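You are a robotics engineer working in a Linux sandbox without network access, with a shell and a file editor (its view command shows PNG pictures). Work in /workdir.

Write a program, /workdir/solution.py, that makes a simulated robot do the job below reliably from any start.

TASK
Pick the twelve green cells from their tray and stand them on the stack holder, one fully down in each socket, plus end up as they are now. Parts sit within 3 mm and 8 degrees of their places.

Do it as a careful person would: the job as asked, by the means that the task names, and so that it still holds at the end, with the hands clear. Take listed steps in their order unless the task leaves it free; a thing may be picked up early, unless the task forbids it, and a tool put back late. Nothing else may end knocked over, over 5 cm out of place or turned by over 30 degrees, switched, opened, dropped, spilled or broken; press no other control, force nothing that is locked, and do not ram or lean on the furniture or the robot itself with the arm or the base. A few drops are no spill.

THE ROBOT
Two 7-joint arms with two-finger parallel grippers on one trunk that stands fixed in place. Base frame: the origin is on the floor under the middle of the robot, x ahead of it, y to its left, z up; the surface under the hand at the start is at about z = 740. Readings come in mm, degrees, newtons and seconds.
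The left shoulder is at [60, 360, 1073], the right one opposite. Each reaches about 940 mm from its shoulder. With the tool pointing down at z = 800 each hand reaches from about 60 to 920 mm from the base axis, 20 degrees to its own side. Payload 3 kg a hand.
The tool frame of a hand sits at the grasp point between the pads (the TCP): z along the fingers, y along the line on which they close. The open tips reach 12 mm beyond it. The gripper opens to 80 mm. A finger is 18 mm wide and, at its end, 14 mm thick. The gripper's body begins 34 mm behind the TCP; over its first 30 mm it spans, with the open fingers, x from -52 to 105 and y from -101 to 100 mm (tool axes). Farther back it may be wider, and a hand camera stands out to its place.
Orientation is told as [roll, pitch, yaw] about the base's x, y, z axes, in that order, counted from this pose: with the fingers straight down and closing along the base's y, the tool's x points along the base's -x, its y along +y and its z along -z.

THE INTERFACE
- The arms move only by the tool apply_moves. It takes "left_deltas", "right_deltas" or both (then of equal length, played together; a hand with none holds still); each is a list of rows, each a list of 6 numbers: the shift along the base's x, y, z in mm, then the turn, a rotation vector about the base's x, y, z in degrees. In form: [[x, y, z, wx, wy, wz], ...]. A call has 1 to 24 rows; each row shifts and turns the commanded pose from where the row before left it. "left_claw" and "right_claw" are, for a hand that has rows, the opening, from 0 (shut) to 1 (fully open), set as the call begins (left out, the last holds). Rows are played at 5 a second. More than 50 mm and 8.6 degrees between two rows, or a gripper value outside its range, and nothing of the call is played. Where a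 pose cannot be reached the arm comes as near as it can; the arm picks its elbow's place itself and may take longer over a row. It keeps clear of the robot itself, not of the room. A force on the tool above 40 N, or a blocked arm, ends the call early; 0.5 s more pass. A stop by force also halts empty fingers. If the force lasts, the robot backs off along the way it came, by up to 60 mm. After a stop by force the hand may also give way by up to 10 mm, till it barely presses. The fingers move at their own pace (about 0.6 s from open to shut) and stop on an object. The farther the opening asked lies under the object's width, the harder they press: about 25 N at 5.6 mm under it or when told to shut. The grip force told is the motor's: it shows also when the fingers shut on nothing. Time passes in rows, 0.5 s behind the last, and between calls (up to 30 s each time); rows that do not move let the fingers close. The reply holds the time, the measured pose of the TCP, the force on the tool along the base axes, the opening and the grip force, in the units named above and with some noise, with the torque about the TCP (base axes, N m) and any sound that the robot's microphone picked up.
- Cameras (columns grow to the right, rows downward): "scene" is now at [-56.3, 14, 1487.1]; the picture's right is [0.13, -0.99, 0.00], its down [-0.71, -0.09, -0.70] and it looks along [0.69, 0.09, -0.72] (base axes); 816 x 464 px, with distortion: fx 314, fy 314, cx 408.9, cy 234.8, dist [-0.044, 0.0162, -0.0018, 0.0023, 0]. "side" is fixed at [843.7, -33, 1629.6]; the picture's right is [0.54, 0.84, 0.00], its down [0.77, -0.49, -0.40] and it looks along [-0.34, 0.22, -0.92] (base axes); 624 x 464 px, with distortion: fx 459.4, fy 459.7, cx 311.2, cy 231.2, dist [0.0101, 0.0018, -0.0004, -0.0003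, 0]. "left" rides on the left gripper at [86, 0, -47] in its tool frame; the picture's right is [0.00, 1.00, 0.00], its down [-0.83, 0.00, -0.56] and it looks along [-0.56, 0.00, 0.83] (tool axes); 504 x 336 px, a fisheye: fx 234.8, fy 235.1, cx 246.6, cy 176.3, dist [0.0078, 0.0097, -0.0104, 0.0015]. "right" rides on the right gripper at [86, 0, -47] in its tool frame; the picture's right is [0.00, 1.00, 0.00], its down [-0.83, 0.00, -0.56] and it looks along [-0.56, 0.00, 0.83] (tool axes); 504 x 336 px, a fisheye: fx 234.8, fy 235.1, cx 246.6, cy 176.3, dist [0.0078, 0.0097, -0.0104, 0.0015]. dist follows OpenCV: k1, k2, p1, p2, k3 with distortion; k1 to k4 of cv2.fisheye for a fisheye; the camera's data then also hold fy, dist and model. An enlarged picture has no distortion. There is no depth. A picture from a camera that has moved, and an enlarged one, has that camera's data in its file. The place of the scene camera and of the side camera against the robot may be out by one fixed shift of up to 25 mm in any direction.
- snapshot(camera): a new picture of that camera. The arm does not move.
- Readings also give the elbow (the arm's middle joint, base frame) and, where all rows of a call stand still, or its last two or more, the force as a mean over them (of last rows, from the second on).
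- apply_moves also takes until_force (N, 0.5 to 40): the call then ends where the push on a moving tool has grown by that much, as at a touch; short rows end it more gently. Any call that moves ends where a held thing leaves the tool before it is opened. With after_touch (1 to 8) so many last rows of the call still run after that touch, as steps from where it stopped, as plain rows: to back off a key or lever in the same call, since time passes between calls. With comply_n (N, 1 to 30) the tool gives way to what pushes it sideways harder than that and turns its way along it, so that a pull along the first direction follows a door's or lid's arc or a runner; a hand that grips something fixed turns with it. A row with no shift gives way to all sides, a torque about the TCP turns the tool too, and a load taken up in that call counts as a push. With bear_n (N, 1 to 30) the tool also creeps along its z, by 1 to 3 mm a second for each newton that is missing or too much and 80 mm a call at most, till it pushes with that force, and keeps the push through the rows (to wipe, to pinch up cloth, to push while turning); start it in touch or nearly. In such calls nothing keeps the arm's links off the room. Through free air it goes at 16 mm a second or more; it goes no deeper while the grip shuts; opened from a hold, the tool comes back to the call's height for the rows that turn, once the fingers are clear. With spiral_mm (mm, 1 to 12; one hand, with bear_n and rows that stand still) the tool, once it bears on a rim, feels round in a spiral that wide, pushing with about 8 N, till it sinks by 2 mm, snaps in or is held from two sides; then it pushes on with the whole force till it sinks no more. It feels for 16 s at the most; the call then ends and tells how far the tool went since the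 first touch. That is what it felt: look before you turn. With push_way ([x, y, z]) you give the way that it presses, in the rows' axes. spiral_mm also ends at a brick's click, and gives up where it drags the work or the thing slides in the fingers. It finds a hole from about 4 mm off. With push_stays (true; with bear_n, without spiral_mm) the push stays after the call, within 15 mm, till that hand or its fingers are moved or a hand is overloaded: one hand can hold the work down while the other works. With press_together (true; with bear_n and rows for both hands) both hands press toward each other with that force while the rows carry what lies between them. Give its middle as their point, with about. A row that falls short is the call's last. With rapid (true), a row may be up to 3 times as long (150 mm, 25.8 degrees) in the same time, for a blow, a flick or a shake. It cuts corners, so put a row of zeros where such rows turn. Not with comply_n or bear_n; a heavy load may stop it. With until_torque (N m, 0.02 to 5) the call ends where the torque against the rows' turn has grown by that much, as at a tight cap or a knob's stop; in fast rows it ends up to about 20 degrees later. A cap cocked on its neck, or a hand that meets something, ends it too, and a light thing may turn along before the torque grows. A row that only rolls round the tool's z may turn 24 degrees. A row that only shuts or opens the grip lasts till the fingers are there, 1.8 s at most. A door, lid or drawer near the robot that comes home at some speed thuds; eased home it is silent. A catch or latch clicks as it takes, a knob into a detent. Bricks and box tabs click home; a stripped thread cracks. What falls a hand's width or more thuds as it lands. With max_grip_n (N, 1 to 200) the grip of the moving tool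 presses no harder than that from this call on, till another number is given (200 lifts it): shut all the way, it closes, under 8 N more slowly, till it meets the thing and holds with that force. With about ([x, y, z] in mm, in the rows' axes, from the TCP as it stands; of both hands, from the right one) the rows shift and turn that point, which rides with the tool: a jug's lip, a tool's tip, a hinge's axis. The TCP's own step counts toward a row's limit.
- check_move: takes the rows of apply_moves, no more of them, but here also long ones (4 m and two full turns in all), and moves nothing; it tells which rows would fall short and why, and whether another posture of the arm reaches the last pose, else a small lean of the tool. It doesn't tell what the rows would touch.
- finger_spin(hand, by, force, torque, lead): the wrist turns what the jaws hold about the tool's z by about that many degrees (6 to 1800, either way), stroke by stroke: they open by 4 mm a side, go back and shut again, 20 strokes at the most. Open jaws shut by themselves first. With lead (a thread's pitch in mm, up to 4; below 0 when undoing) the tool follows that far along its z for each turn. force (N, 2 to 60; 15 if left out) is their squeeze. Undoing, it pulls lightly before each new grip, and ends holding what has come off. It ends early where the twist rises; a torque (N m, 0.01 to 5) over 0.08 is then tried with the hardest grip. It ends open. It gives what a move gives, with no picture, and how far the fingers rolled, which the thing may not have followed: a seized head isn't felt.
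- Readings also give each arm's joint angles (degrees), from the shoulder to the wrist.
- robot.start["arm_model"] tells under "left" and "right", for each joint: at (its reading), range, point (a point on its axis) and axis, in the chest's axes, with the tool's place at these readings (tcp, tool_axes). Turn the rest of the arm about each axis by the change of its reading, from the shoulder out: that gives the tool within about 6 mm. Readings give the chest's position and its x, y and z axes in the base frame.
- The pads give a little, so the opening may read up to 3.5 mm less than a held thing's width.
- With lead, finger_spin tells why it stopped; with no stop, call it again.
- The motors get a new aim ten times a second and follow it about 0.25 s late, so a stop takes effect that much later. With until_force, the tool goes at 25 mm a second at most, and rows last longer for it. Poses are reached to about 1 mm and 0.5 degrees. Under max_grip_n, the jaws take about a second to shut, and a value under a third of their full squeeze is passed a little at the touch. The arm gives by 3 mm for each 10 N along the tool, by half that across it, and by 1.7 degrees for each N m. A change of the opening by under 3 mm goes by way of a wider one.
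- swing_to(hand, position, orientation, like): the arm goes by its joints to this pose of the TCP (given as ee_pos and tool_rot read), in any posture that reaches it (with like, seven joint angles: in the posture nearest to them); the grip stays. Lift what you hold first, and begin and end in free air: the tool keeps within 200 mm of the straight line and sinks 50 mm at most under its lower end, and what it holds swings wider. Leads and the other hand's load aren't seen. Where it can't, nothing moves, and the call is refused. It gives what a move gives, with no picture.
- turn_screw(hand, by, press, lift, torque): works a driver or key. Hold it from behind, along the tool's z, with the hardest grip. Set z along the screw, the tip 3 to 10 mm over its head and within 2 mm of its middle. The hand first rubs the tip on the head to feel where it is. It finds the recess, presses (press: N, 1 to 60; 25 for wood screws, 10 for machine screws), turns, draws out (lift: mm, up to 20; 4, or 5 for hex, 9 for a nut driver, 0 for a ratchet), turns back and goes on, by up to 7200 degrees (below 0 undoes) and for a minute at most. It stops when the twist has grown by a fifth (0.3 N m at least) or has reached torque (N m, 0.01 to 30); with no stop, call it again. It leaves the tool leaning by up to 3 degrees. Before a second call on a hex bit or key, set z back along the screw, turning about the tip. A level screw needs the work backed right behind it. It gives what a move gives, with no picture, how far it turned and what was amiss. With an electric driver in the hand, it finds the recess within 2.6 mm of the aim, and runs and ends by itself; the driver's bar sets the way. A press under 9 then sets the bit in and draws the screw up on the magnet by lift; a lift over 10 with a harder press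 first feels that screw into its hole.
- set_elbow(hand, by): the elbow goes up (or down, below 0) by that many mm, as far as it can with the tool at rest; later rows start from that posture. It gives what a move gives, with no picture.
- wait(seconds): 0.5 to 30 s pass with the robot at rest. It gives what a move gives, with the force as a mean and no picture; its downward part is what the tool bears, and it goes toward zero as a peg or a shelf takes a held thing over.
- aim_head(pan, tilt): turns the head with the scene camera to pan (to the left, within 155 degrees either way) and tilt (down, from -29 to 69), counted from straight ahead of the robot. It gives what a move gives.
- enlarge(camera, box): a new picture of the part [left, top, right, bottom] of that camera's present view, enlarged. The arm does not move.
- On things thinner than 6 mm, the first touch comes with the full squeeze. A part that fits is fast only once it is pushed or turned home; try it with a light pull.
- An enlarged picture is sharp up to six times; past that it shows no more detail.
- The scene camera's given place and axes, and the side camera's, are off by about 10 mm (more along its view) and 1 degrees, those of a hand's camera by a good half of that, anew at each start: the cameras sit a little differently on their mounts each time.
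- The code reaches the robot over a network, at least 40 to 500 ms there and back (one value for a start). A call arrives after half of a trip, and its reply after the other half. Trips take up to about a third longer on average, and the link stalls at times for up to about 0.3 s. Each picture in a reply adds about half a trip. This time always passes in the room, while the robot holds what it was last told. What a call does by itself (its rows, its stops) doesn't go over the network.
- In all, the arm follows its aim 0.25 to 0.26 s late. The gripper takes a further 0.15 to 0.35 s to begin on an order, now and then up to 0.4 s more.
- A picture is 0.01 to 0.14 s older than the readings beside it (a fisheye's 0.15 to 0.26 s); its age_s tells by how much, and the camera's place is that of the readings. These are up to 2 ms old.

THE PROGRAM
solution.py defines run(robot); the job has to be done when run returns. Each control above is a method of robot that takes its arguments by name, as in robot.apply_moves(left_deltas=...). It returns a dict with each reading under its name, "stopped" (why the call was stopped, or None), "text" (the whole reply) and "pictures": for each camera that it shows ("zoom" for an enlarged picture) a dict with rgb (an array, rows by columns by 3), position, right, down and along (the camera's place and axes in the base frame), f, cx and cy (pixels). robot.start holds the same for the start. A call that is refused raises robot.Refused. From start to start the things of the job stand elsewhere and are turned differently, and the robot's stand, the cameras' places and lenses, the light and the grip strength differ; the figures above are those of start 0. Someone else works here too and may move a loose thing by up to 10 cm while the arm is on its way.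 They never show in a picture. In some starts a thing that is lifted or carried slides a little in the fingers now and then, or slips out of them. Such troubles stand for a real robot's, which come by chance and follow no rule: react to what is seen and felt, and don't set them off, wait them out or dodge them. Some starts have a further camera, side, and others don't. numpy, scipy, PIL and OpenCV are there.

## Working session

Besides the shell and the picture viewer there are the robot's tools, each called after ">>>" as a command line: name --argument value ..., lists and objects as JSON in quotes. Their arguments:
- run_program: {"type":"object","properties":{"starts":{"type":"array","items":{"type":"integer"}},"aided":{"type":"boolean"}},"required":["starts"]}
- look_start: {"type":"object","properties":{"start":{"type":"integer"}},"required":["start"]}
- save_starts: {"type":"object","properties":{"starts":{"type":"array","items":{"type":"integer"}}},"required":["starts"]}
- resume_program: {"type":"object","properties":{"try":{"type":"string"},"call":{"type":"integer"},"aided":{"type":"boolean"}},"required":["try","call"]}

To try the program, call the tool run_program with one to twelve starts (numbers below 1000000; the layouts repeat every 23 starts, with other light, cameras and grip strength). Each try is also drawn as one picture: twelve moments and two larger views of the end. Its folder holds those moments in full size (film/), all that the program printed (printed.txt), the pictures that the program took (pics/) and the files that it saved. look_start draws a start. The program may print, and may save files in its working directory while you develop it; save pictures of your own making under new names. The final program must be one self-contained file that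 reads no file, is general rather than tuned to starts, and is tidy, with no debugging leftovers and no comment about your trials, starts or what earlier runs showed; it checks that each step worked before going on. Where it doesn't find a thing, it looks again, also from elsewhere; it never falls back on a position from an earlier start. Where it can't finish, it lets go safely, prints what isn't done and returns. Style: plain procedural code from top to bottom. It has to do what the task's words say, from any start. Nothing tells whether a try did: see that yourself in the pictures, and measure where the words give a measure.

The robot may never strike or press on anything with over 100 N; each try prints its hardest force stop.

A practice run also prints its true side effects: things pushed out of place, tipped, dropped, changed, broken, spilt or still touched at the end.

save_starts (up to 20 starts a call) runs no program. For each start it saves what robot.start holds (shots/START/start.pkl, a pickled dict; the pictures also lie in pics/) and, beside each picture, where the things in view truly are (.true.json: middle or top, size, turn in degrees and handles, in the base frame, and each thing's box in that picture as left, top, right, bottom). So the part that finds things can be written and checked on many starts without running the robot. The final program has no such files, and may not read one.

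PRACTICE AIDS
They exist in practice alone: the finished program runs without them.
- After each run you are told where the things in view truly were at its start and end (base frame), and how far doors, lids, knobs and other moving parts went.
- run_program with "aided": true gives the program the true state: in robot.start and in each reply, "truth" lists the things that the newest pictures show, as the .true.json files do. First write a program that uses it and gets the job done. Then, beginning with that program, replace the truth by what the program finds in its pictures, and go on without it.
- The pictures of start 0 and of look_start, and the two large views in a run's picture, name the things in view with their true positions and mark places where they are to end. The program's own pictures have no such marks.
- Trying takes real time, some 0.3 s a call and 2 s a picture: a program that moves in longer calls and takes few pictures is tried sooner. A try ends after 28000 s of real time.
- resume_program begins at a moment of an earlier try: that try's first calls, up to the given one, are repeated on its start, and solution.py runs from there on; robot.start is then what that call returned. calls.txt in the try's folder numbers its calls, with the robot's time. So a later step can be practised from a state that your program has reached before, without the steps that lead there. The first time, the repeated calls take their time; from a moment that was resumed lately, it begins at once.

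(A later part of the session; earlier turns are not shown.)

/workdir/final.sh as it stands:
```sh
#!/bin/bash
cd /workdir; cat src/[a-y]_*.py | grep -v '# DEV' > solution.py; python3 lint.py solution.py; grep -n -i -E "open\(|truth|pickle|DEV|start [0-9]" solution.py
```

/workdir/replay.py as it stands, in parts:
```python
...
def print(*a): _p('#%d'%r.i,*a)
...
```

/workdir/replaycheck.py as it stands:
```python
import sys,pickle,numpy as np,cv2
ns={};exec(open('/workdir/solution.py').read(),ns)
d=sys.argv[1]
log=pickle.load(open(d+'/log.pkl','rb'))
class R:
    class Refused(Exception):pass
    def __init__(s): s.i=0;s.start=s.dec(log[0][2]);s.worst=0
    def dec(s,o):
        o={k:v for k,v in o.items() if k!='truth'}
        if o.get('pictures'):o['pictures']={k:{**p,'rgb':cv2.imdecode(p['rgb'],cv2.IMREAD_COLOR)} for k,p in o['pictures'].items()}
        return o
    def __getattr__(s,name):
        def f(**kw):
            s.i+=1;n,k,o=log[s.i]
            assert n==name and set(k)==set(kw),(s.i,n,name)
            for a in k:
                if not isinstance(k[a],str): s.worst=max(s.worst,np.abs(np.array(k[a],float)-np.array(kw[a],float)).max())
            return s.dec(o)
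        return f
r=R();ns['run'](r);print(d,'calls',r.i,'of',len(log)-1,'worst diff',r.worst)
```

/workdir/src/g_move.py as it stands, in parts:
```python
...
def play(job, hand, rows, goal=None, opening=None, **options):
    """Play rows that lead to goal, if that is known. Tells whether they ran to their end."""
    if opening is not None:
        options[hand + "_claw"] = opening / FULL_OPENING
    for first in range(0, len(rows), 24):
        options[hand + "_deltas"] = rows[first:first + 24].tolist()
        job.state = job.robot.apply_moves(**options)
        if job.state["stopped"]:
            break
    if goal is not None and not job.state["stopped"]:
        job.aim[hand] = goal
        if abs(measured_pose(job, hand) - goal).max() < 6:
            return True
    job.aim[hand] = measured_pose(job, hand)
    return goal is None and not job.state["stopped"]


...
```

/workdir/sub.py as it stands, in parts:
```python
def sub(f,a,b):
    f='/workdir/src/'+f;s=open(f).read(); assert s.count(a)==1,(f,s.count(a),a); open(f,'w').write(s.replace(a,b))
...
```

>>> run_program --starts '[1012,1013,1014,1015,1016,1017,1018,1019,1020,1021,1022,1023]' --aided false

```text
start 1012: the program ran to its end; ended at 766 s after 408 calls; force stops 0; side effects: none; picture: runs/023_start1012/film.png
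truly, at the start (base frame, mm): battery cell middle [514.0, 320.0, 772.0], turned -100.0 degrees; battery cell middle [863.0, 185.0, 772.0], turned -160.0 degrees; battery cell middle [719.0, 308.0, 772.0], turned -44.0 degrees; battery cell middle [722.0, 343.0, 772.0], turned 77.0 degrees; battery cell middle [536.0, 129.0, 772.0], turned 111.0 degrees; battery cell middle [449.0, 160.0, 772.0], turned -19.0 degrees; battery cell middle [789.0, 41.0, 772.0], turned -140.0 degrees; battery cell middle [431.0, 105.0, 772.0], turned -47.0 degrees; battery cell middle [550.0, -13.0, 772.0], turned 119.0 degrees; battery cell middle [919.0, 150.0, 772.0], turned 111.0 degrees; battery cell middle [498.0, 209.0, 772.0], turned -67.0 degrees; battery cell middle [597.0, 38.0, 772.0], turned -97.0 degrees; suction cup middle [718.0, -219.0, 770.0], turned -90.0 degrees; suction cup middle [718.0, -320.0, 830.0], turned -90.0 degrees; suction cup middle [718.0, -341.0, 830.0], turned -90.0 degrees; cell tray middle [688.0, 191.0, 752.0], turned -90.0 degrees
truly, at the end (base frame, mm): battery cell middle [706.0, 17.0, 788.0], turned -111.0 degrees; battery cell middle [670.0, -4.0, 788.0], turned 37.0 degrees; battery cell middle [706.0, -3.0, 788.0], turned -50.0 degrees; battery cell middle [688.0, -13.0, 788.0], turned 38.0 degrees; battery cell middle [688.0, -34.0, 788.0], turned 114.0 degrees; battery cell middle [706.0, -24.0, 788.0], turned -23.0 degrees; battery cell middle [688.0, -55.0, 788.0], turned 75.0 degrees; battery cell middle [688.0, 7.0, 788.0], turned -48.0 degrees; battery cell middle [670.0, -24.0, 788.0], turned 125.0 degrees; battery cell middle [670.0, 17.0, 788.0], turned 171.0 degrees; battery cell middle [706.0, -44.0, 788.0], turned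 -69.0 degrees; battery cell middle [670.0, -44.0, 788.0], turned -93.0 degrees; suction cup middle [718.0, -437.0, 830.0], turned -90.0 degrees; torn suction cup middle [718.0, -417.0, 830.0], turned -90.0 degrees; retaining plate middle [718.0, -379.0, 838.0], turned -90.0 degrees; scrap tray middle [718.0, -569.0, 757.0], turned -90.0 degrees
Done.

start 1013: the program ran to its end; ended at 658 s after 351 calls; force stops 0; side effects: none; picture: runs/023_start1013/film.png
truly, at the start (base frame, mm): battery cell middle [734.0, 125.0, 772.0], turned 92.0 degrees; battery cell middle [517.0, -113.0, 772.0], turned 67.0 degrees; battery cell middle [725.0, -173.0, 772.0], turned -58.0 degrees; battery cell middle [855.0, -238.0, 772.0], turned -65.0 degrees; battery cell middle [684.0, 89.0, 772.0], turned 66.0 degrees; battery cell middle [581.0, -321.0, 772.0], turned 50.0 degrees; battery cell middle [592.0, -221.0, 772.0], turned 90.0 degrees; battery cell middle [500.0, -158.0, 772.0], turned -6.0 degrees; battery cell middle [880.0, -71.0, 772.0], turned 78.0 degrees; battery cell middle [536.0, -172.0, 772.0], turned -173.0 degrees; battery cell middle [633.0, -13.0, 772.0], turned -167.0 degrees; battery cell middle [839.0, -99.0, 772.0], turned 27.0 degrees; cell tray middle [738.0, -59.0, 752.0], turned -90.0 degrees
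truly, at the end (base frame, mm): battery cell middle [756.0, -294.0, 788.0], turned 87.0 degrees; battery cell middle [738.0, -285.0, 788.0], turned 69.0 degrees; battery cell middle [720.0, -294.0, 788.0], turned -47.0 degrees; battery cell middle [756.0, -274.0, 788.0], turned 116.0 degrees; battery cell middle [738.0, -243.0, 788.0], turned 77.0 degrees; battery cell middle [720.0, -253.0, 788.0], turned 46.0 degrees; battery cell middle [720.0, -274.0, 788.0], turned 85.0 degrees; battery cell middle [738.0, -305.0, 788.0], turned -30.0 degrees; battery cell middle [756.0, -233.0, 788.0], turned 79.0 degrees; battery cell middle [720.0, -233.0, 788.0], turned -179.0 degrees; battery cell middle [738.0, -264.0, 788.0], turned -168.0 degrees; battery cell middle [756.0, -253.0, 788.0], turned -134.0 degrees; suction cup middle [768.0, -570.0, 830.0], turned -90.0 degrees; suction cup middle [768.0, -591.0, 830.0], turned -90.0 degrees; retaining plate middle [768.0, -629.0, 838.0], turned -90.0 degrees; torn suction cup middle [768.0, -667.0, 830.0], turned -90.0 degrees
Done.

start 1014: the program ran to its end; ended at 715 s after 442 calls; force stops 0; side effects: none; picture: runs/023_start1014/film.png
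truly, at the start (base frame, mm): battery cell middle [460.0, -42.0, 772.0], turned -96.0 degrees; battery cell middle [506.0, -19.0, 772.0], turned 4.0 degrees; battery cell middle [500.0, 155.0, 772.0], turned 111.0 degrees; battery cell middle [809.0, -159.0, 772.0], turned -47.0 degrees; battery cell middle [525.0, 27.0, 772.0], turned 63.0 degrees; battery cell middle [792.0, 172.0, 772.0], turned 19.0 degrees; battery cell middle [497.0, -102.0, 772.0], turned 129.0 degrees; battery cell middle [673.0, 121.0, 776.0], turned 165.0 degrees; battery cell middle [800.0, 97.0, 772.0], turned 126.0 degrees; battery cell middle [541.0, -114.0, 772.0], turned 13.0 degrees; battery cell middle [798.0, -81.0, 772.0], turned 95.0 degrees; battery cell middle [486.0, 85.0, 772.0], turned -150.0 degrees; suction cup middle [718.0, -470.0, 830.0], turned -90.0 degrees; suction cup middle [718.0, -491.0, 830.0], turned -90.0 degrees; retaining plate middle [718.0, -529.0, 838.0], turned -90.0 degrees; suction cup middle [718.0, -369.0, 770.0], turned -90.0 degrees
truly, at the end (base frame, mm): battery cell middle [688.0, -164.0, 788.0], turned -94.0 degrees; battery cell middle [688.0, -204.0, 788.0], turned -13.0 degrees; battery cell middle [706.0, -153.0, 788.0], turned 111.0 degrees; battery cell middle [688.0, -143.0, 788.0], turned 157.0 degrees; battery cell middle [688.0, -184.0, 788.0], turned 63.0 degrees; battery cell middle [706.0, -133.0, 788.0], turned 18.0 degrees; battery cell middle [670.0, -133.0, 788.0], turned 128.0 degrees; battery cell middle [706.0, -195.0, 788.0], turned 169.0 degrees; battery cell middle [670.0, -194.0, 788.0], turned 142.0 degrees; battery cell middle [670.0, -153.0, 788.0], turned 16.0 degrees; battery cell middle [670.0, -174.0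, 788.0], turned 97.0 degrees; battery cell middle [706.0, -174.0, 788.0], turned -145.0 degrees; retaining plate middle [718.0, -529.0, 838.0], turned -90.0 degrees; torn suction cup middle [718.0, -567.0, 830.0], turned -90.0 degrees; suction cup middle [718.0, -587.0, 830.0], turned -90.0 degrees; suction cup middle [718.0, -491.0, 830.0], turned -90.0 degrees
Done.

start 1015: the program ran to its end; ended at 512 s after 324 calls; force stops 0; side effects: none; picture: runs/023_start1015/film.png
truly, at the start (base frame, mm): battery cell middle [454.0, -29.0, 772.0], turned 82.0 degrees; battery cell middle [507.0, -29.0, 772.0], turned -148.0 degrees; battery cell middle [759.0, 177.0, 772.0], turned 50.0 degrees; battery cell middle [892.0, -69.0, 772.0], turned -17.0 degrees; battery cell middle [562.0, 170.0, 772.0], turned -123.0 degrees; battery cell middle [495.0, 59.0, 772.0], turned -91.0 degrees; battery cell middle [598.0, -227.0, 772.0], turned 28.0 degrees; battery cell middle [810.0, 88.0, 772.0], turned 129.0 degrees; battery cell middle [531.0, -185.0, 772.0], turned 104.0 degrees; battery cell middle [590.0, -184.0, 772.0], turned 125.0 degrees; battery cell middle [480.0, -122.0, 772.0], turned -90.0 degrees; battery cell middle [637.0, -134.0, 772.0], turned 50.0 degrees; cell tray middle [688.0, -9.0, 752.0], turned -90.0 degrees; suction cup middle [718.0, -520.0, 830.0], turned -90.0 degrees; suction cup middle [718.0, -419.0, 770.0], turned -90.0 degrees; suction cup middle [718.0, -541.0, 830.0], turned -90.0 degrees
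truly, at the end (base frame, mm): battery cell middle [688.0, -193.0, 788.0], turned 82.0 degrees; battery cell middle [688.0, -234.0, 788.0], turned -144.0 degrees; battery cell middle [706.0, -224.0, 788.0], turned 33.0 degrees; battery cell middle [706.0, -183.0, 788.0], turned -16.0 degrees; battery cell middle [706.0, -204.0, 788.0], turned -119.0 degrees; battery cell middle [706.0, -245.0, 788.0], turned -95.0 degrees; battery cell middle [670.0, -244.0, 788.0], turned 65.0 degrees; battery cell middle [688.0, -214.0, 788.0], turned -22.0 degrees; battery cell middle [670.0, -183.0, 788.0], turned 105.0 degrees; battery cell middle [670.0, -203.0, 788.0], turned 128.0 degrees; battery cell middle [688.0, -255.0, 788.0], turned -88.0 degrees; battery cell middle [670.0, -224.0, 788.0], turned 48.0 degrees; retaining plate middle [718.0, -579.0, 838.0], turned -90.0 degrees; suction cup middle [718.0, -541.0, 830.0], turned -90.0 degrees; suction cup middle [718.0, -520.0, 830.0], turned -90.0 degrees; torn suction cup middle [718.0, -617.0, 830.0], turned -90.0 degrees
Done.

start 1016: the program ran to its end; ended at 628 s after 390 calls; force stops 0; side effects: none; picture: runs/023_start1016/film.png
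truly, at the start (base frame, mm): battery cell middle [469.0, -13.0, 772.0], turned 28.0 degrees; battery cell middle [548.0, -83.0, 772.0], turned 138.0 degrees; battery cell middle [901.0, 128.0, 772.0], turned -159.0 degrees; battery cell middle [876.0, -56.0, 772.0], turned 33.0 degrees; battery cell middle [514.0, 86.0, 772.0], turned -108.0 degrees; battery cell middle [597.0, -40.0, 772.0], turned 158.0 degrees; battery cell middle [474.0, 142.0, 772.0], turned -45.0 degrees; battery cell middle [805.0, -142.0, 772.0], turned -72.0 degrees; battery cell middle [567.0, 51.0, 772.0], turned -115.0 degrees; battery cell middle [593.0, 178.0, 772.0], turned -34.0 degrees; battery cell middle [468.0, 104.0, 772.0], turned 88.0 degrees; battery cell middle [746.0, 238.0, 772.0], turned 122.0 degrees; suction cup middle [718.0, -319.0, 770.0], turned -90.0 degrees; suction cup middle [718.0, -420.0, 830.0], turned -90.0 degrees; suction cup middle [718.0, -441.0, 830.0], turned -90.0 degrees; retaining plate middle [718.0, -479.0, 838.0], turned -90.0 degrees
truly, at the end (base frame, mm): battery cell middle [688.0, -134.0, 788.0], turned 28.0 degrees; battery cell middle [670.0, -104.0, 788.0], turned 138.0 degrees; battery cell middle [670.0, -83.0, 788.0], turned -102.0 degrees; battery cell middle [706.0, -83.0, 788.0], turned 44.0 degrees; battery cell middle [688.0, -114.0, 788.0], turned -110.0 degrees; battery cell middle [670.0, -144.0, 788.0], turned 159.0 degrees; battery cell middle [706.0, -144.0, 788.0], turned -44.0 degrees; battery cell middle [670.0, -124.0, 788.0], turned -65.0 degrees; battery cell middle [688.0, -155.0, 788.0], turned -114.0 degrees; battery cell middle [706.0, -103.0, 788.0], turned 106.0 degrees; battery cell middle [688.0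, -93.0, 788.0], turned 32.0 degrees; battery cell middle [706.0, -124.0, 788.0], turned 66.0 degrees; suction cup middle [718.0, -537.0, 830.0], turned -90.0 degrees; torn suction cup middle [718.0, -517.0, 830.0], turned -90.0 degrees; retaining plate middle [718.0, -479.0, 838.0], turned -90.0 degrees; suction cup middle [718.0, -441.0, 830.0], turned -90.0 degrees
Done.

start 1017: the program ran to its end; ended at 817 s after 432 calls; force stops 0; side effects: none; picture: runs/023_start1017/film.png
truly, at the start (base frame, mm): battery cell middle [467.0, 45.0, 772.0], turned -42.0 degrees; battery cell middle [580.0, -32.0, 772.0], turned 119.0 degrees; battery cell middle [445.0, 91.0, 772.0], turned 164.0 degrees; battery cell middle [552.0, 119.0, 772.0], turned -118.0 degrees; battery cell middle [872.0, 60.0, 772.0], turned 82.0 degrees; battery cell middle [797.0, -3.0, 772.0], turned 135.0 degrees; battery cell middle [573.0, 231.0, 772.0], turned -44.0 degrees; battery cell middle [625.0, -31.0, 772.0], turned 65.0 degrees; battery cell middle [587.0, -70.0, 772.0], turned 83.0 degrees; battery cell middle [767.0, 278.0, 772.0], turned -133.0 degrees; battery cell middle [549.0, 190.0, 772.0], turned 177.0 degrees; battery cell middle [823.0, -95.0, 772.0], turned 108.0 degrees; suction cup middle [718.0, -319.0, 770.0], turned -90.0 degrees; suction cup middle [718.0, -420.0, 830.0], turned -90.0 degrees; suction cup middle [718.0, -441.0, 830.0], turned -90.0 degrees; retaining plate middle [718.0, -479.0, 838.0], turned -90.0 degrees
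truly, at the end (base frame, mm): battery cell middle [688.0, -155.0, 788.0], turned -27.0 degrees; battery cell middle [670.0, -104.0, 788.0], turned 117.0 degrees; battery cell middle [688.0, -114.0, 788.0], turned 164.0 degrees; battery cell middle [688.0, -134.0, 788.0], turned -122.0 degrees; battery cell middle [670.0, -83.0, 788.0], turned 21.0 degrees; battery cell middle [706.0, -124.0, 788.0], turned -76.0 degrees; battery cell middle [706.0, -144.0, 788.0], turned -44.0 degrees; battery cell middle [670.0, -144.0, 788.0], turned 65.0 degrees; battery cell middle [670.0, -124.0, 788.0], turned 134.0 degrees; battery cell middle [706.0, -83.0, 788.0], turned -153.0 degrees; battery cell middle [688.0, -93.0, 788.0], turned 156.0 degrees; battery cell middle [706.0, -104.0, 788.0], turned 175.0 degrees; suction cup middle [718.0, -537.0, 830.0], turned -90.0 degrees; torn suction cup middle [718.0, -517.0, 830.0], turned -90.0 degrees; retaining plate middle [718.0, -479.0, 838.0], turned -90.0 degrees; suction cup middle [718.0, -441.0, 830.0], turned -90.0 degrees
Done.

start 1018: the program ran to its end; ended at 563 s after 362 calls; force stops 0; side effects: none; picture: runs/023_start1018/film.png
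truly, at the start (base frame, mm): battery cell middle [861.0, -3.0, 772.0], turned -70.0 degrees; battery cell middle [726.0, 123.0, 772.0], turned -90.0 degrees; battery cell middle [467.0, 9.0, 772.0], turned 86.0 degrees; battery cell middle [561.0, 50.0, 772.0], turned -27.0 degrees; battery cell middle [572.0, -232.0, 772.0], turned -59.0 degrees; battery cell middle [500.0, -203.0, 772.0], turned -100.0 degrees; battery cell middle [810.0, 3.0, 772.0], turned -116.0 degrees; battery cell middle [803.0, -88.0, 772.0], turned -60.0 degrees; battery cell middle [546.0, -127.0, 772.0], turned -133.0 degrees; battery cell middle [667.0, 133.0, 772.0], turned 150.0 degrees; battery cell middle [817.0, -179.0, 772.0], turned -38.0 degrees; battery cell middle [555.0, 128.0, 772.0], turned 37.0 degrees; suction cup middle [718.0, -419.0, 770.0], turned -90.0 degrees; suction cup middle [718.0, -520.0, 830.0], turned -90.0 degrees; suction cup middle [718.0, -541.0, 830.0], turned -90.0 degrees; cell tray middle [688.0, -9.0, 752.0], turned -90.0 degrees
truly, at the end (base frame, mm): battery cell middle [706.0, -183.0, 788.0], turned -74.0 degrees; battery cell middle [688.0, -234.0, 788.0], turned -59.0 degrees; battery cell middle [688.0, -193.0, 788.0], turned 85.0 degrees; battery cell middle [688.0, -214.0, 788.0], turned -26.0 degrees; battery cell middle [670.0, -245.0, 788.0], turned -64.0 degrees; battery cell middle [670.0, -183.0, 788.0], turned -102.0 degrees; battery cell middle [688.0, -255.0, 788.0], turned -138.0 degrees; battery cell middle [706.0, -203.0, 788.0], turned -61.0 degrees; battery cell middle [670.0, -204.0, 788.0], turned -124.0 degrees; battery cell middle [706.0, -245.0, 788.0], turned 151.0 degrees; battery cell middle [670.0, -224.0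, 788.0], turned -42.0 degrees; battery cell middle [706.0, -224.0, 788.0], turned 31.0 degrees; retaining plate middle [718.0, -579.0, 838.0], turned -90.0 degrees; suction cup middle [718.0, -541.0, 830.0], turned -90.0 degrees; suction cup middle [718.0, -520.0, 830.0], turned -90.0 degrees; torn suction cup middle [718.0, -617.0, 830.0], turned -90.0 degrees
Done.

start 1019: the program ran to its end; ended at 559 s after 345 calls; force stops 0; side effects: none; picture: runs/023_start1019/film.png
truly, at the start (base frame, mm): battery cell middle [456.0, 74.0, 772.0], turned 171.0 degrees; battery cell middle [904.0, 47.0, 772.0], turned 65.0 degrees; battery cell middle [555.0, -60.0, 772.0], turned 143.0 degrees; battery cell middle [724.0, 156.0, 772.0], turned -176.0 degrees; battery cell middle [516.0, 20.0, 772.0], turned -83.0 degrees; battery cell middle [542.0, 180.0, 772.0], turned -68.0 degrees; battery cell middle [862.0, -211.0, 772.0], turned 115.0 degrees; battery cell middle [549.0, -275.0, 772.0], turned 101.0 degrees; battery cell middle [805.0, -143.0, 772.0], turned -60.0 degrees; battery cell middle [774.0, 31.0, 772.0], turned -31.0 degrees; battery cell middle [756.0, -148.0, 772.0], turned 5.0 degrees; battery cell middle [542.0, -171.0, 772.0], turned 84.0 degrees; suction cup middle [718.0, -419.0, 770.0], turned -90.0 degrees; suction cup middle [718.0, -520.0, 830.0], turned -90.0 degrees; suction cup middle [718.0, -541.0, 830.0], turned -90.0 degrees; cell tray middle [692.0, 9.0, 752.0], turned -91.0 degrees
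truly, at the end (base frame, mm): battery cell middle [706.0, -244.0, 788.0], turned 174.0 degrees; battery cell middle [688.0, -234.0, 788.0], turned 168.0 degrees; battery cell middle [688.0, -255.0, 788.0], turned 141.0 degrees; battery cell middle [706.0, -224.0, 788.0], turned 177.0 degrees; battery cell middle [688.0, -213.0, 788.0], turned -82.0 degrees; battery cell middle [706.0, -204.0, 788.0], turned -65.0 degrees; battery cell middle [706.0, -183.0, 788.0], turned 105.0 degrees; battery cell middle [670.0, -203.0, 788.0], turned 102.0 degrees; battery cell middle [670.0, -224.0, 788.0], turned -56.0 degrees; battery cell middle [688.0, -193.0, 788.0], turned -38.0 degrees; battery cell middle [670.0, -245.0, 788.0], turned 8.0 degrees; battery cell middle [670.0, -183.0, 788.0], turned 82.0 degrees; retaining plate middle [718.0, -579.0, 838.0], turned -90.0 degrees; suction cup middle [718.0, -541.0, 830.0], turned -90.0 degrees; suction cup middle [718.0, -520.0, 830.0], turned -90.0 degrees; torn suction cup middle [718.0, -617.0, 830.0], turned -90.0 degrees
Done.

start 1020: the program ran to its end; ended at 683 s after 390 calls; force stops 0; side effects: none; picture: runs/023_start1020/film.png
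truly, at the start (base frame, mm): battery cell middle [531.0, -70.0, 772.0], turned 41.0 degrees; battery cell middle [812.0, 56.0, 772.0], turned 112.0 degrees; battery cell middle [541.0, 205.0, 772.0], turned 177.0 degrees; battery cell middle [531.0, 72.0, 772.0], turned -126.0 degrees; battery cell middle [549.0, -22.0, 772.0], turned -9.0 degrees; battery cell middle [774.0, 274.0, 772.0], turned -73.0 degrees; battery cell middle [763.0, 323.0, 772.0], turned 121.0 degrees; battery cell middle [825.0, 139.0, 772.0], turned 103.0 degrees; battery cell middle [915.0, 103.0, 772.0], turned -132.0 degrees; battery cell middle [497.0, 8.0, 772.0], turned 5.0 degrees; battery cell middle [496.0, 134.0, 772.0], turned -92.0 degrees; battery cell middle [704.0, 125.0, 776.0], turned 25.0 degrees; suction cup middle [718.0, -370.0, 830.0], turned -90.0 degrees; suction cup middle [718.0, -391.0, 830.0], turned -90.0 degrees; retaining plate middle [718.0, -429.0, 838.0], turned -90.0 degrees; suction cup middle [718.0, -269.0, 770.0], turned -90.0 degrees
truly, at the end (base frame, mm): battery cell middle [670.0, -33.0, 788.0], turned 40.0 degrees; battery cell middle [670.0, -53.0, 788.0], turned 134.0 degrees; battery cell middle [706.0, -74.0, 788.0], turned 178.0 degrees; battery cell middle [688.0, -64.0, 788.0], turned -127.0 degrees; battery cell middle [670.0, -74.0, 788.0], turned -34.0 degrees; battery cell middle [706.0, -53.0, 788.0], turned -91.0 degrees; battery cell middle [706.0, -33.0, 788.0], turned 117.0 degrees; battery cell middle [688.0, -43.0, 788.0], turned 86.0 degrees; battery cell middle [688.0, -105.0, 788.0], turned -70.0 degrees; battery cell middle [688.0, -85.0, 788.0], turned 5.0 degrees; battery cell middle [706.0, -95.0, 788.0],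 turned -90.0 degrees; battery cell middle [670.0, -95.0, 788.0], turned 51.0 degrees; suction cup middle [718.0, -487.0, 830.0], turned -90.0 degrees; torn suction cup middle [718.0, -467.0, 830.0], turned -90.0 degrees; retaining plate middle [718.0, -429.0, 838.0], turned -90.0 degrees; suction cup middle [718.0, -391.0, 830.0], turned -90.0 degrees
Done.

start 1021: the program ran to its end; ended at 574 s after 358 calls; force stops 0; side effects: none; picture: runs/023_start1021/film.png
truly, at the start (base frame, mm): battery cell middle [516.0, -208.0, 772.0], turned -151.0 degrees; battery cell middle [809.0, 69.0, 772.0], turned 83.0 degrees; battery cell middle [696.0, -132.0, 772.0], turned 128.0 degrees; battery cell middle [776.0, -169.0, 772.0], turned -109.0 degrees; battery cell middle [851.0, -3.0, 772.0], turned -44.0 degrees; battery cell middle [691.0, 156.0, 772.0], turned -1.0 degrees; battery cell middle [638.0, 173.0, 772.0], turned -176.0 degrees; battery cell middle [479.0, -114.0, 772.0], turned 72.0 degrees; battery cell middle [525.0, 109.0, 772.0], turned 92.0 degrees; battery cell middle [499.0, 52.0, 772.0], turned 70.0 degrees; battery cell middle [519.0, -168.0, 772.0], turned -26.0 degrees; battery cell middle [775.0, 143.0, 772.0], turned -169.0 degrees; suction cup middle [718.0, -419.0, 770.0], turned -90.0 degrees; suction cup middle [718.0, -520.0, 830.0], turned -90.0 degrees; suction cup middle [718.0, -541.0, 830.0], turned -90.0 degrees; cell tray middle [688.0, -9.0, 752.0], turned -90.0 degrees
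truly, at the end (base frame, mm): battery cell middle [670.0, -203.0, 788.0], turned 151.0 degrees; battery cell middle [688.0, -234.0, 788.0], turned -76.0 degrees; battery cell middle [670.0, -244.0, 788.0], turned 130.0 degrees; battery cell middle [670.0, -224.0, 788.0], turned -113.0 degrees; battery cell middle [706.0, -183.0, 788.0], turned -94.0 degrees; battery cell middle [706.0, -204.0, 788.0], turned -2.0 degrees; battery cell middle [706.0, -244.0, 788.0], turned -173.0 degrees; battery cell middle [688.0, -254.0, 788.0], turned 75.0 degrees; battery cell middle [688.0, -193.0, 788.0], turned 87.0 degrees; battery cell middle [688.0, -214.0, 788.0], turned 66.0 degrees; battery cell middle [670.0, -183.0, 788.0], turned -27.0 degrees; battery cell middle [706.0, -223.0, 788.0], turned -175.0 degrees; retaining plate middle [718.0, -579.0, 838.0], turned -90.0 degrees; suction cup middle [718.0, -541.0, 830.0], turned -90.0 degrees; suction cup middle [718.0, -520.0, 830.0], turned -90.0 degrees; torn suction cup middle [718.0, -617.0, 830.0], turned -90.0 degrees
Done.

start 1022: the program ran to its end; ended at 629 s after 343 calls; force stops 0; side effects: none; picture: runs/023_start1022/film.png
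truly, at the start (base frame, mm): battery cell middle [889.0, 180.0, 772.0], turned -60.0 degrees; battery cell middle [843.0, 277.0, 772.0], turned 81.0 degrees; battery cell middle [808.0, -131.0, 772.0], turned -82.0 degrees; battery cell middle [472.0, 115.0, 772.0], turned 144.0 degrees; battery cell middle [532.0, 124.0, 772.0], turned -41.0 degrees; battery cell middle [463.0, -74.0, 772.0], turned 163.0 degrees; battery cell middle [548.0, -136.0, 772.0], turned -178.0 degrees; battery cell middle [522.0, -51.0, 772.0], turned -117.0 degrees; battery cell middle [849.0, 43.0, 772.0], turned 136.0 degrees; battery cell middle [533.0, 209.0, 772.0], turned -165.0 degrees; battery cell middle [488.0, 20.0, 772.0], turned 115.0 degrees; battery cell middle [531.0, 30.0, 772.0], turned -178.0 degrees; suction cup middle [718.0, -319.0, 770.0], turned -90.0 degrees; suction cup middle [718.0, -420.0, 830.0], turned -90.0 degrees; suction cup middle [718.0, -441.0, 830.0], turned -90.0 degrees; cell tray middle [688.0, 91.0, 752.0], turned -90.0 degrees
truly, at the end (base frame, mm): battery cell middle [706.0, -103.0, 788.0], turned -74.0 degrees; battery cell middle [706.0, -83.0, 788.0], turned 77.0 degrees; battery cell middle [670.0, -144.0, 788.0], turned -79.0 degrees; battery cell middle [706.0, -144.0, 788.0], turned 145.0 degrees; battery cell middle [688.0, -93.0, 788.0], turned -37.0 degrees; battery cell middle [688.0, -134.0, 788.0], turned 169.0 degrees; battery cell middle [670.0, -124.0, 788.0], turned 178.0 degrees; battery cell middle [670.0, -83.0, 788.0], turned -119.0 degrees; battery cell middle [670.0, -104.0, 788.0], turned 151.0 degrees; battery cell middle [706.0, -124.0, 788.0], turned -165.0 degrees; battery cell middle [688.0, -113.0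, 788.0], turned 114.0 degrees; battery cell middle [688.0, -154.0, 788.0], turned -177.0 degrees; suction cup middle [718.0, -537.0, 830.0], turned -90.0 degrees; torn suction cup middle [718.0, -517.0, 830.0], turned -90.0 degrees; retaining plate middle [718.0, -479.0, 838.0], turned -90.0 degrees; suction cup middle [718.0, -441.0, 830.0], turned -90.0 degrees
Done.

start 1023: the program ran to its end; ended at 600 s after 386 calls; force stops 0; side effects: none; picture: runs/023_start1023/film.png
truly, at the start (base frame, mm): battery cell middle [912.0, -240.0, 772.0], turned -68.0 degrees; battery cell middle [743.0, 96.0, 772.0], turned -159.0 degrees; battery cell middle [789.0, 29.0, 772.0], turned -50.0 degrees; battery cell middle [845.0, -138.0, 772.0], turned 169.0 degrees; battery cell middle [491.0, -43.0, 772.0], turned 31.0 degrees; battery cell middle [489.0, -217.0, 772.0], turned -141.0 degrees; battery cell middle [549.0, -170.0, 772.0], turned -150.0 degrees; battery cell middle [686.0, 106.0, 772.0], turned 156.0 degrees; battery cell middle [518.0, -93.0, 772.0], turned 54.0 degrees; battery cell middle [645.0, -184.0, 772.0], turned -45.0 degrees; battery cell middle [837.0, -182.0, 772.0], turned -123.0 degrees; battery cell middle [565.0, -249.0, 772.0], turned 83.0 degrees; suction cup middle [718.0, -469.0, 770.0], turned -90.0 degrees; suction cup middle [718.0, -570.0, 830.0], turned -90.0 degrees; suction cup middle [718.0, -591.0, 830.0], turned -90.0 degrees; cell tray middle [688.0, -59.0, 752.0], turned -90.0 degrees
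truly, at the end (base frame, mm): battery cell middle [706.0, -233.0, 788.0], turned -76.0 degrees; battery cell middle [688.0, -264.0, 788.0], turned -127.0 degrees; battery cell middle [706.0, -295.0, 788.0], turned -52.0 degrees; battery cell middle [706.0, -254.0, 788.0], turned 153.0 degrees; battery cell middle [688.0, -284.0, 788.0], turned 33.0 degrees; battery cell middle [670.0, -233.0, 788.0], turned -138.0 degrees; battery cell middle [670.0, -253.0, 788.0], turned -152.0 degrees; battery cell middle [688.0, -244.0, 788.0], turned 159.0 degrees; battery cell middle [688.0, -305.0, 788.0], turned 49.0 degrees; battery cell middle [670.0, -295.0, 788.0], turned -42.0 degrees; battery cell middle [706.0, -274.0, 788.0], turned -30.0 degrees; battery cell middle [669.0, -274.0, 788.0], turned 80.0 degrees; suction cup middle [718.0, -570.0, 830.0], turned -90.0 degrees; suction cup middle [718.0, -591.0, 830.0], turned -90.0 degrees; retaining plate middle [718.0, -629.0, 838.0], turned -90.0 degrees; torn suction cup middle [718.0, -667.0, 830.0], turned -90.0 degrees
Done.
```

```bash
cd /workdir && cp solution.py solution_final_v1.py; ls runs/023_start1012/pics | tail -4; tail -5 runs/023_start1012/calls.txt | cut -c1-300; grep -c "" runs/023_start1012/calls.txt; for d in runs/023_*; do echo $d $(grep -c "left the tool" $d/calls.txt) $(grep -c -i "thud" $d/calls.txt); done; cut -c1-400 runs/023_start1017/calls.txt | grep -i -E "stop|left the" | head
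```

```text
447_zoom.json
447_zoom.png
454_zoom.json
454_zoom.png
404 758.0 s apply_moves
405 760.0 s apply_moves
406 760.2 s enlarge
407 761.9 s apply_moves
408 766.3 s apply_moves
408
runs/023_start1012 0 0
runs/023_start1013 0 0
runs/023_start1014 0 0
runs/023_start1015 0 0
runs/023_start1016 0 0
runs/023_start1017 0 0
runs/023_start1018 0 0
runs/023_start1019 0 0
runs/023_start1020 0 0
runs/023_start1021 0 0
runs/023_start1022 0 0
runs/023_start1023 0 0
```

```bash
cd /workdir && ls -la runs/023_start1017 runs/023_start1017/film; head -30 runs/023_start1017/calls.txt; cut -d' ' -f4- runs/023_start1017/calls.txt | sort | uniq -c; ls runs/023_start1017/pics | wc -l; cat runs/023_start1012/pics/454_zoom.json; cat runs/023_start1017/printed.txt; cut -d' ' -f4- runs/022_start97/calls.txt | sort | uniq -c
```

```text
runs/023_start1017:
total 1348
drwxr-xr-x   4 agent agent    4096 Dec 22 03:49 .
drwxr-xr-x 134 agent agent    4096 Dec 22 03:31 ..
-rw-r--r--   1 agent agent    9749 Jan  1  1970 calls.txt
drwxr-xr-x   2 agent agent    4096 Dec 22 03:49 film
-rw-r--r--   1 agent agent 1274462 Jan  1  1970 film.png
drwxr-xr-x   2 agent agent   12288 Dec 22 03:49 pics
-rw-r--r--   1 agent agent       6 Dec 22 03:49 printed.txt
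-rw-r--r--   1 agent agent   61309 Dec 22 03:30 solution.py

runs/023_start1017/film:
total 2428
drwxr-xr-x 2 agent agent   4096 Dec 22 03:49 .
drwxr-xr-x 4 agent agent   4096 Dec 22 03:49 ..
-rw-r--r-- 1 agent agent 224392 Jan  1  1970 00_0s.png
-rw-r--r-- 1 agent agent 197749 Jan  1  1970 01_31s.png
-rw-r--r-- 1 agent agent 208535 Jan  1  1970 02_74s.png
-rw-r--r-- 1 agent agent 191520 Jan  1  1970 03_100s.png
-rw-r--r-- 1 agent agent 200347 Jan  1  1970 04_134s.png
-rw-r--r-- 1 agent agent 212431 Jan  1  1970 05_196s.png
-rw-r--r-- 1 agent agent 208276 Jan  1  1970 06_245s.png
-rw-r--r-- 1 agent agent 199561 Jan  1  1970 07_341s.png
-rw-r--r-- 1 agent agent 199357 Jan  1  1970 08_423s.png
-rw-r--r-- 1 agent agent 210390 Jan  1  1970 09_533s.png
-rw-r--r-- 1 agent agent 202374 Jan  1  1970 10_741s.png
-rw-r--r-- 1 agent agent 205704 Jan  1  1970 11_817s.png
1 2.8 s apply_moves
2 5.3 s apply_moves
3 5.6 s enlarge
4 9.5 s apply_moves
5 9.7 s enlarge
6 12.6 s apply_moves
7 12.9 s enlarge
8 17.5 s apply_moves
9 17.7 s enlarge
10 21.8 s apply_moves
11 22.1 s enlarge
12 24.2 s apply_moves
13 24.4 s enlarge
14 30.6 s apply_moves
15 33.0 s apply_moves
16 37.9 s apply_moves
17 38.2 s enlarge
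18 41.5 s apply_moves
19 41.8 s enlarge
20 46.3 s apply_moves
21 46.6 s enlarge
22 52.1 s apply_moves
23 53.6 s apply_moves
24 53.9 s snapshot
25 57.7 s apply_moves
26 57.9 s snapshot
27 61.4 s apply_moves
28 61.7 s snapshot
29 65.6 s apply_moves
30 65.9 s snapshot
    274 apply_moves
     42 check_move
     70 enlarge
     45 snapshot
      1 swing_to
238
{"position": [595.5, -7.2, 949.0], "right": [0.0012, 1.0, 0.0001], "down": [0.8262, -0.0011, 0.5634], "along": [0.5634, -0.0007, -0.8262], "f": 615.4, "cx": 265.1, "cy": 281.5, "age_s": 0.214}Done.
    299 apply_moves
     44 check_move
     68 enlarge
     40 snapshot
```

```bash
cd /workdir && cat > lastzoom.py <<'EOF'
import sys,glob,cv2,numpy as np
ims=[]
for d in sorted(glob.glob('/workdir/runs/%s_*'%sys.argv[1])):
    f=sorted(glob.glob(d+'/pics/*_zoom.png'),key=lambda f:int(f.split('/')[-1].split('_')[0]))[-1]
    im=cv2.resize(cv2.imread(f),(330,330),interpolation=cv2.INTER_AREA)
    cv2.putText(im,d.split('start')[1],(5,20),0,.6,(0,255,255),2);ims.append(im)
while len(ims)%4: ims.append(ims[0]*0)
cv2.imwrite('/workdir/lastzoom_%s.png'%sys.argv[1],np.vstack([np.hstack(ims[i:i+4]) for i in range(0,len(ims),4)]))
EOF
python3 lastzoom.py 023
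```

```text
(no output)
```

View /workdir/lastzoom_023.png

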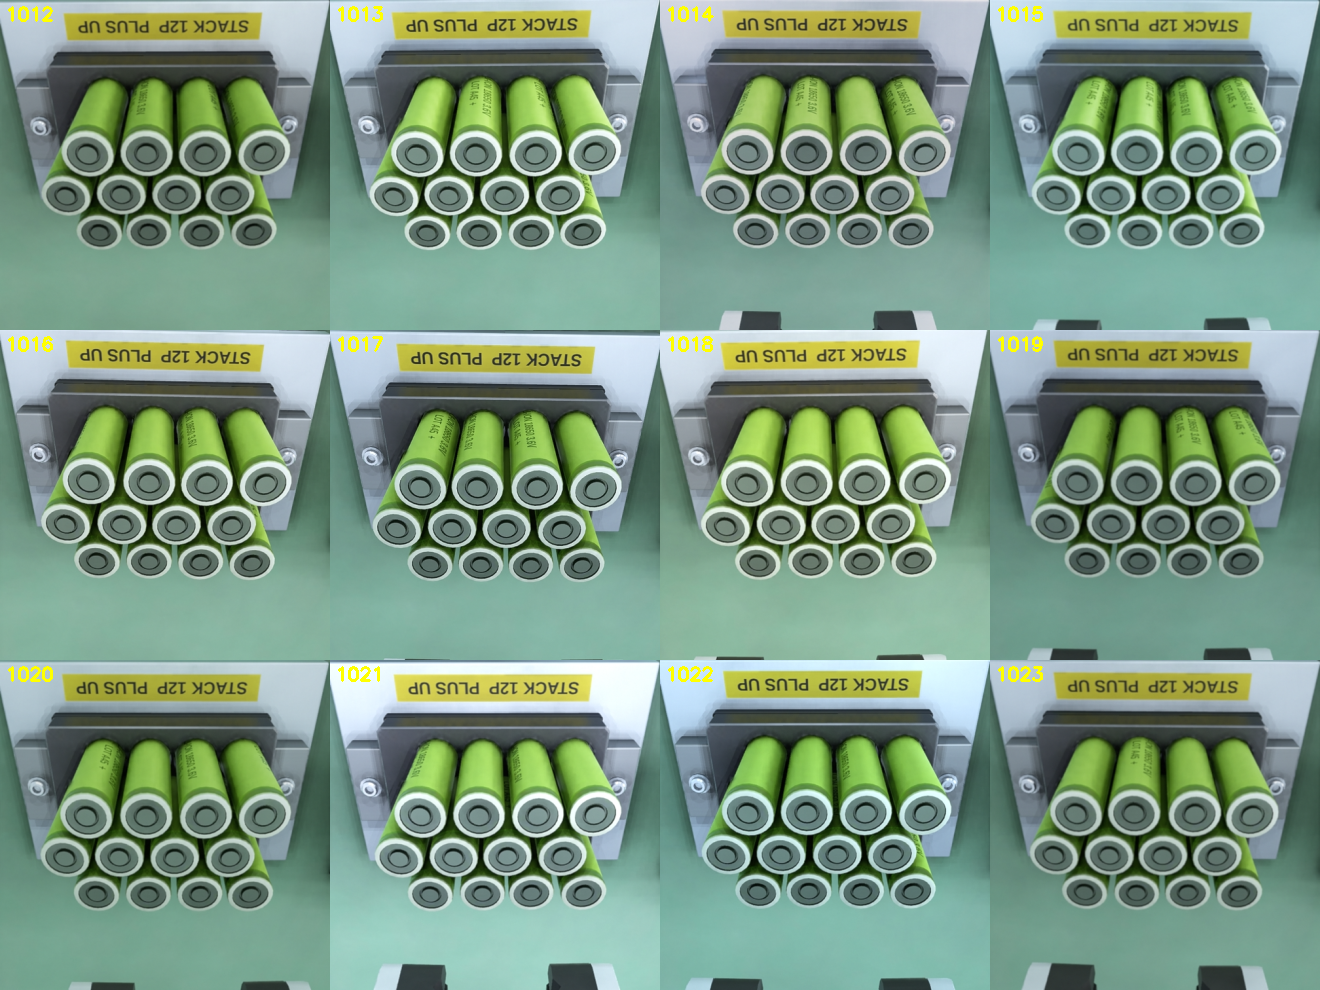

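```bash
cd /workdir && cat > slipcheck.py <<'EOF'
import glob,pickle
tot=[0,0]
for d in sorted(glob.glob('/workdir/runs/02[012]_*')):
    log=pickle.load(open(d+'/log.pkl','rb'))
    told=silent=0;hold={'left':False,'right':False};shut={'left':False,'right':False};at=[]
    for i,(n,k,o) in enumerate(log):
        if 'left_width' not in o: continue
        msg='left the tool' in (o.get('stopped') or '')
        told+=msg
        for h in hold:
            if h+'_claw' in k: shut[h]=k[h+'_claw']==0
            now=shut[h] and o[h+'_width']>12 and o[h+'_finger_force']>3
            if hold[h] and shut[h] and not now and not msg: silent+=1;at.append((i,n,o.get('stopped'),o[h+'_width']))
            hold[h]=now and not msg
    tot[0]+=told;tot[1]+=silent
    if told or silent: print(d.split('/')[-1],told,silent,at)
print(tot)
EOF
python3 slipcheck.py | cut -c1-250
```

```text
020_start66 3 0 []
020_start69 4 0 []
020_start71 3 0 []
020_start73 1 0 []
020_start74 2 0 []
020_start79 1 0 []
021_start72 4 0 []
021_start82 1 1 [(103, 'apply_moves', None, 0.0)]
021_start84 2 0 []
021_start87 1 0 []
021_start89 1 0 []
021_start90 2 0 []
022_start100 2 0 []
022_start103 3 0 []
022_start104 2 1 [(57, 'apply_moves', None, 0.0)]
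022_start97 2 0 []
[34, 2]
```

```bash
cd /workdir && grep -n -A3 "left the tool" runs/021_start82/dev.txt | cut -c1-170 | head -6; python3 - <<'EOF'
from sub import *
sub('g_move.py','''        if job.state["stopped"]:
            break
    if goal is not None''','''        if job.state["stopped"]:
            if "left the tool" in job.state["stopped"]:
                print("A cell slipped out of the fingers.")
            break
    if goal is not None''')
EOF
./final.sh | tail -1; diff solution.py solution_final_v1.py; python3 replaycheck.py runs/022_start103 | tail -6
```

```text
70:#349    [call 349 apply_moves stopped: stopped in row 9 (right hand): the held thing left the tool; the commanded pose is now the measured one]
71:#349   not done stopped in row 9 (right hand): the held thing left the tool; the commanded pose is now the measured one 0.1 [765. -77. 907.  -0.  43. 202.]
72-#360 take right stand [893.4 -38.3 803.9] fit [ 0.1 -0.6  0.9] 0.71 [  0.  42. 201.] 0.0
73-#365   spot 130.0
74-#368 held [7.6 0.  0.8] change [ 1.1 -0.3 -0.4] [ 0.4 -1.1  0.3] 0.93
longest line 110 lines 1338
508,509d507
<             if "left the tool" in job.state["stopped"]:
<                 print("A cell slipped out of the fingers.")
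A cell slipped out of the fingers.
A cell slipped out of the fingers.
A cell slipped out of the fingers.
Done.
runs/022_start103 calls 495 of 495 worst diff 0
```

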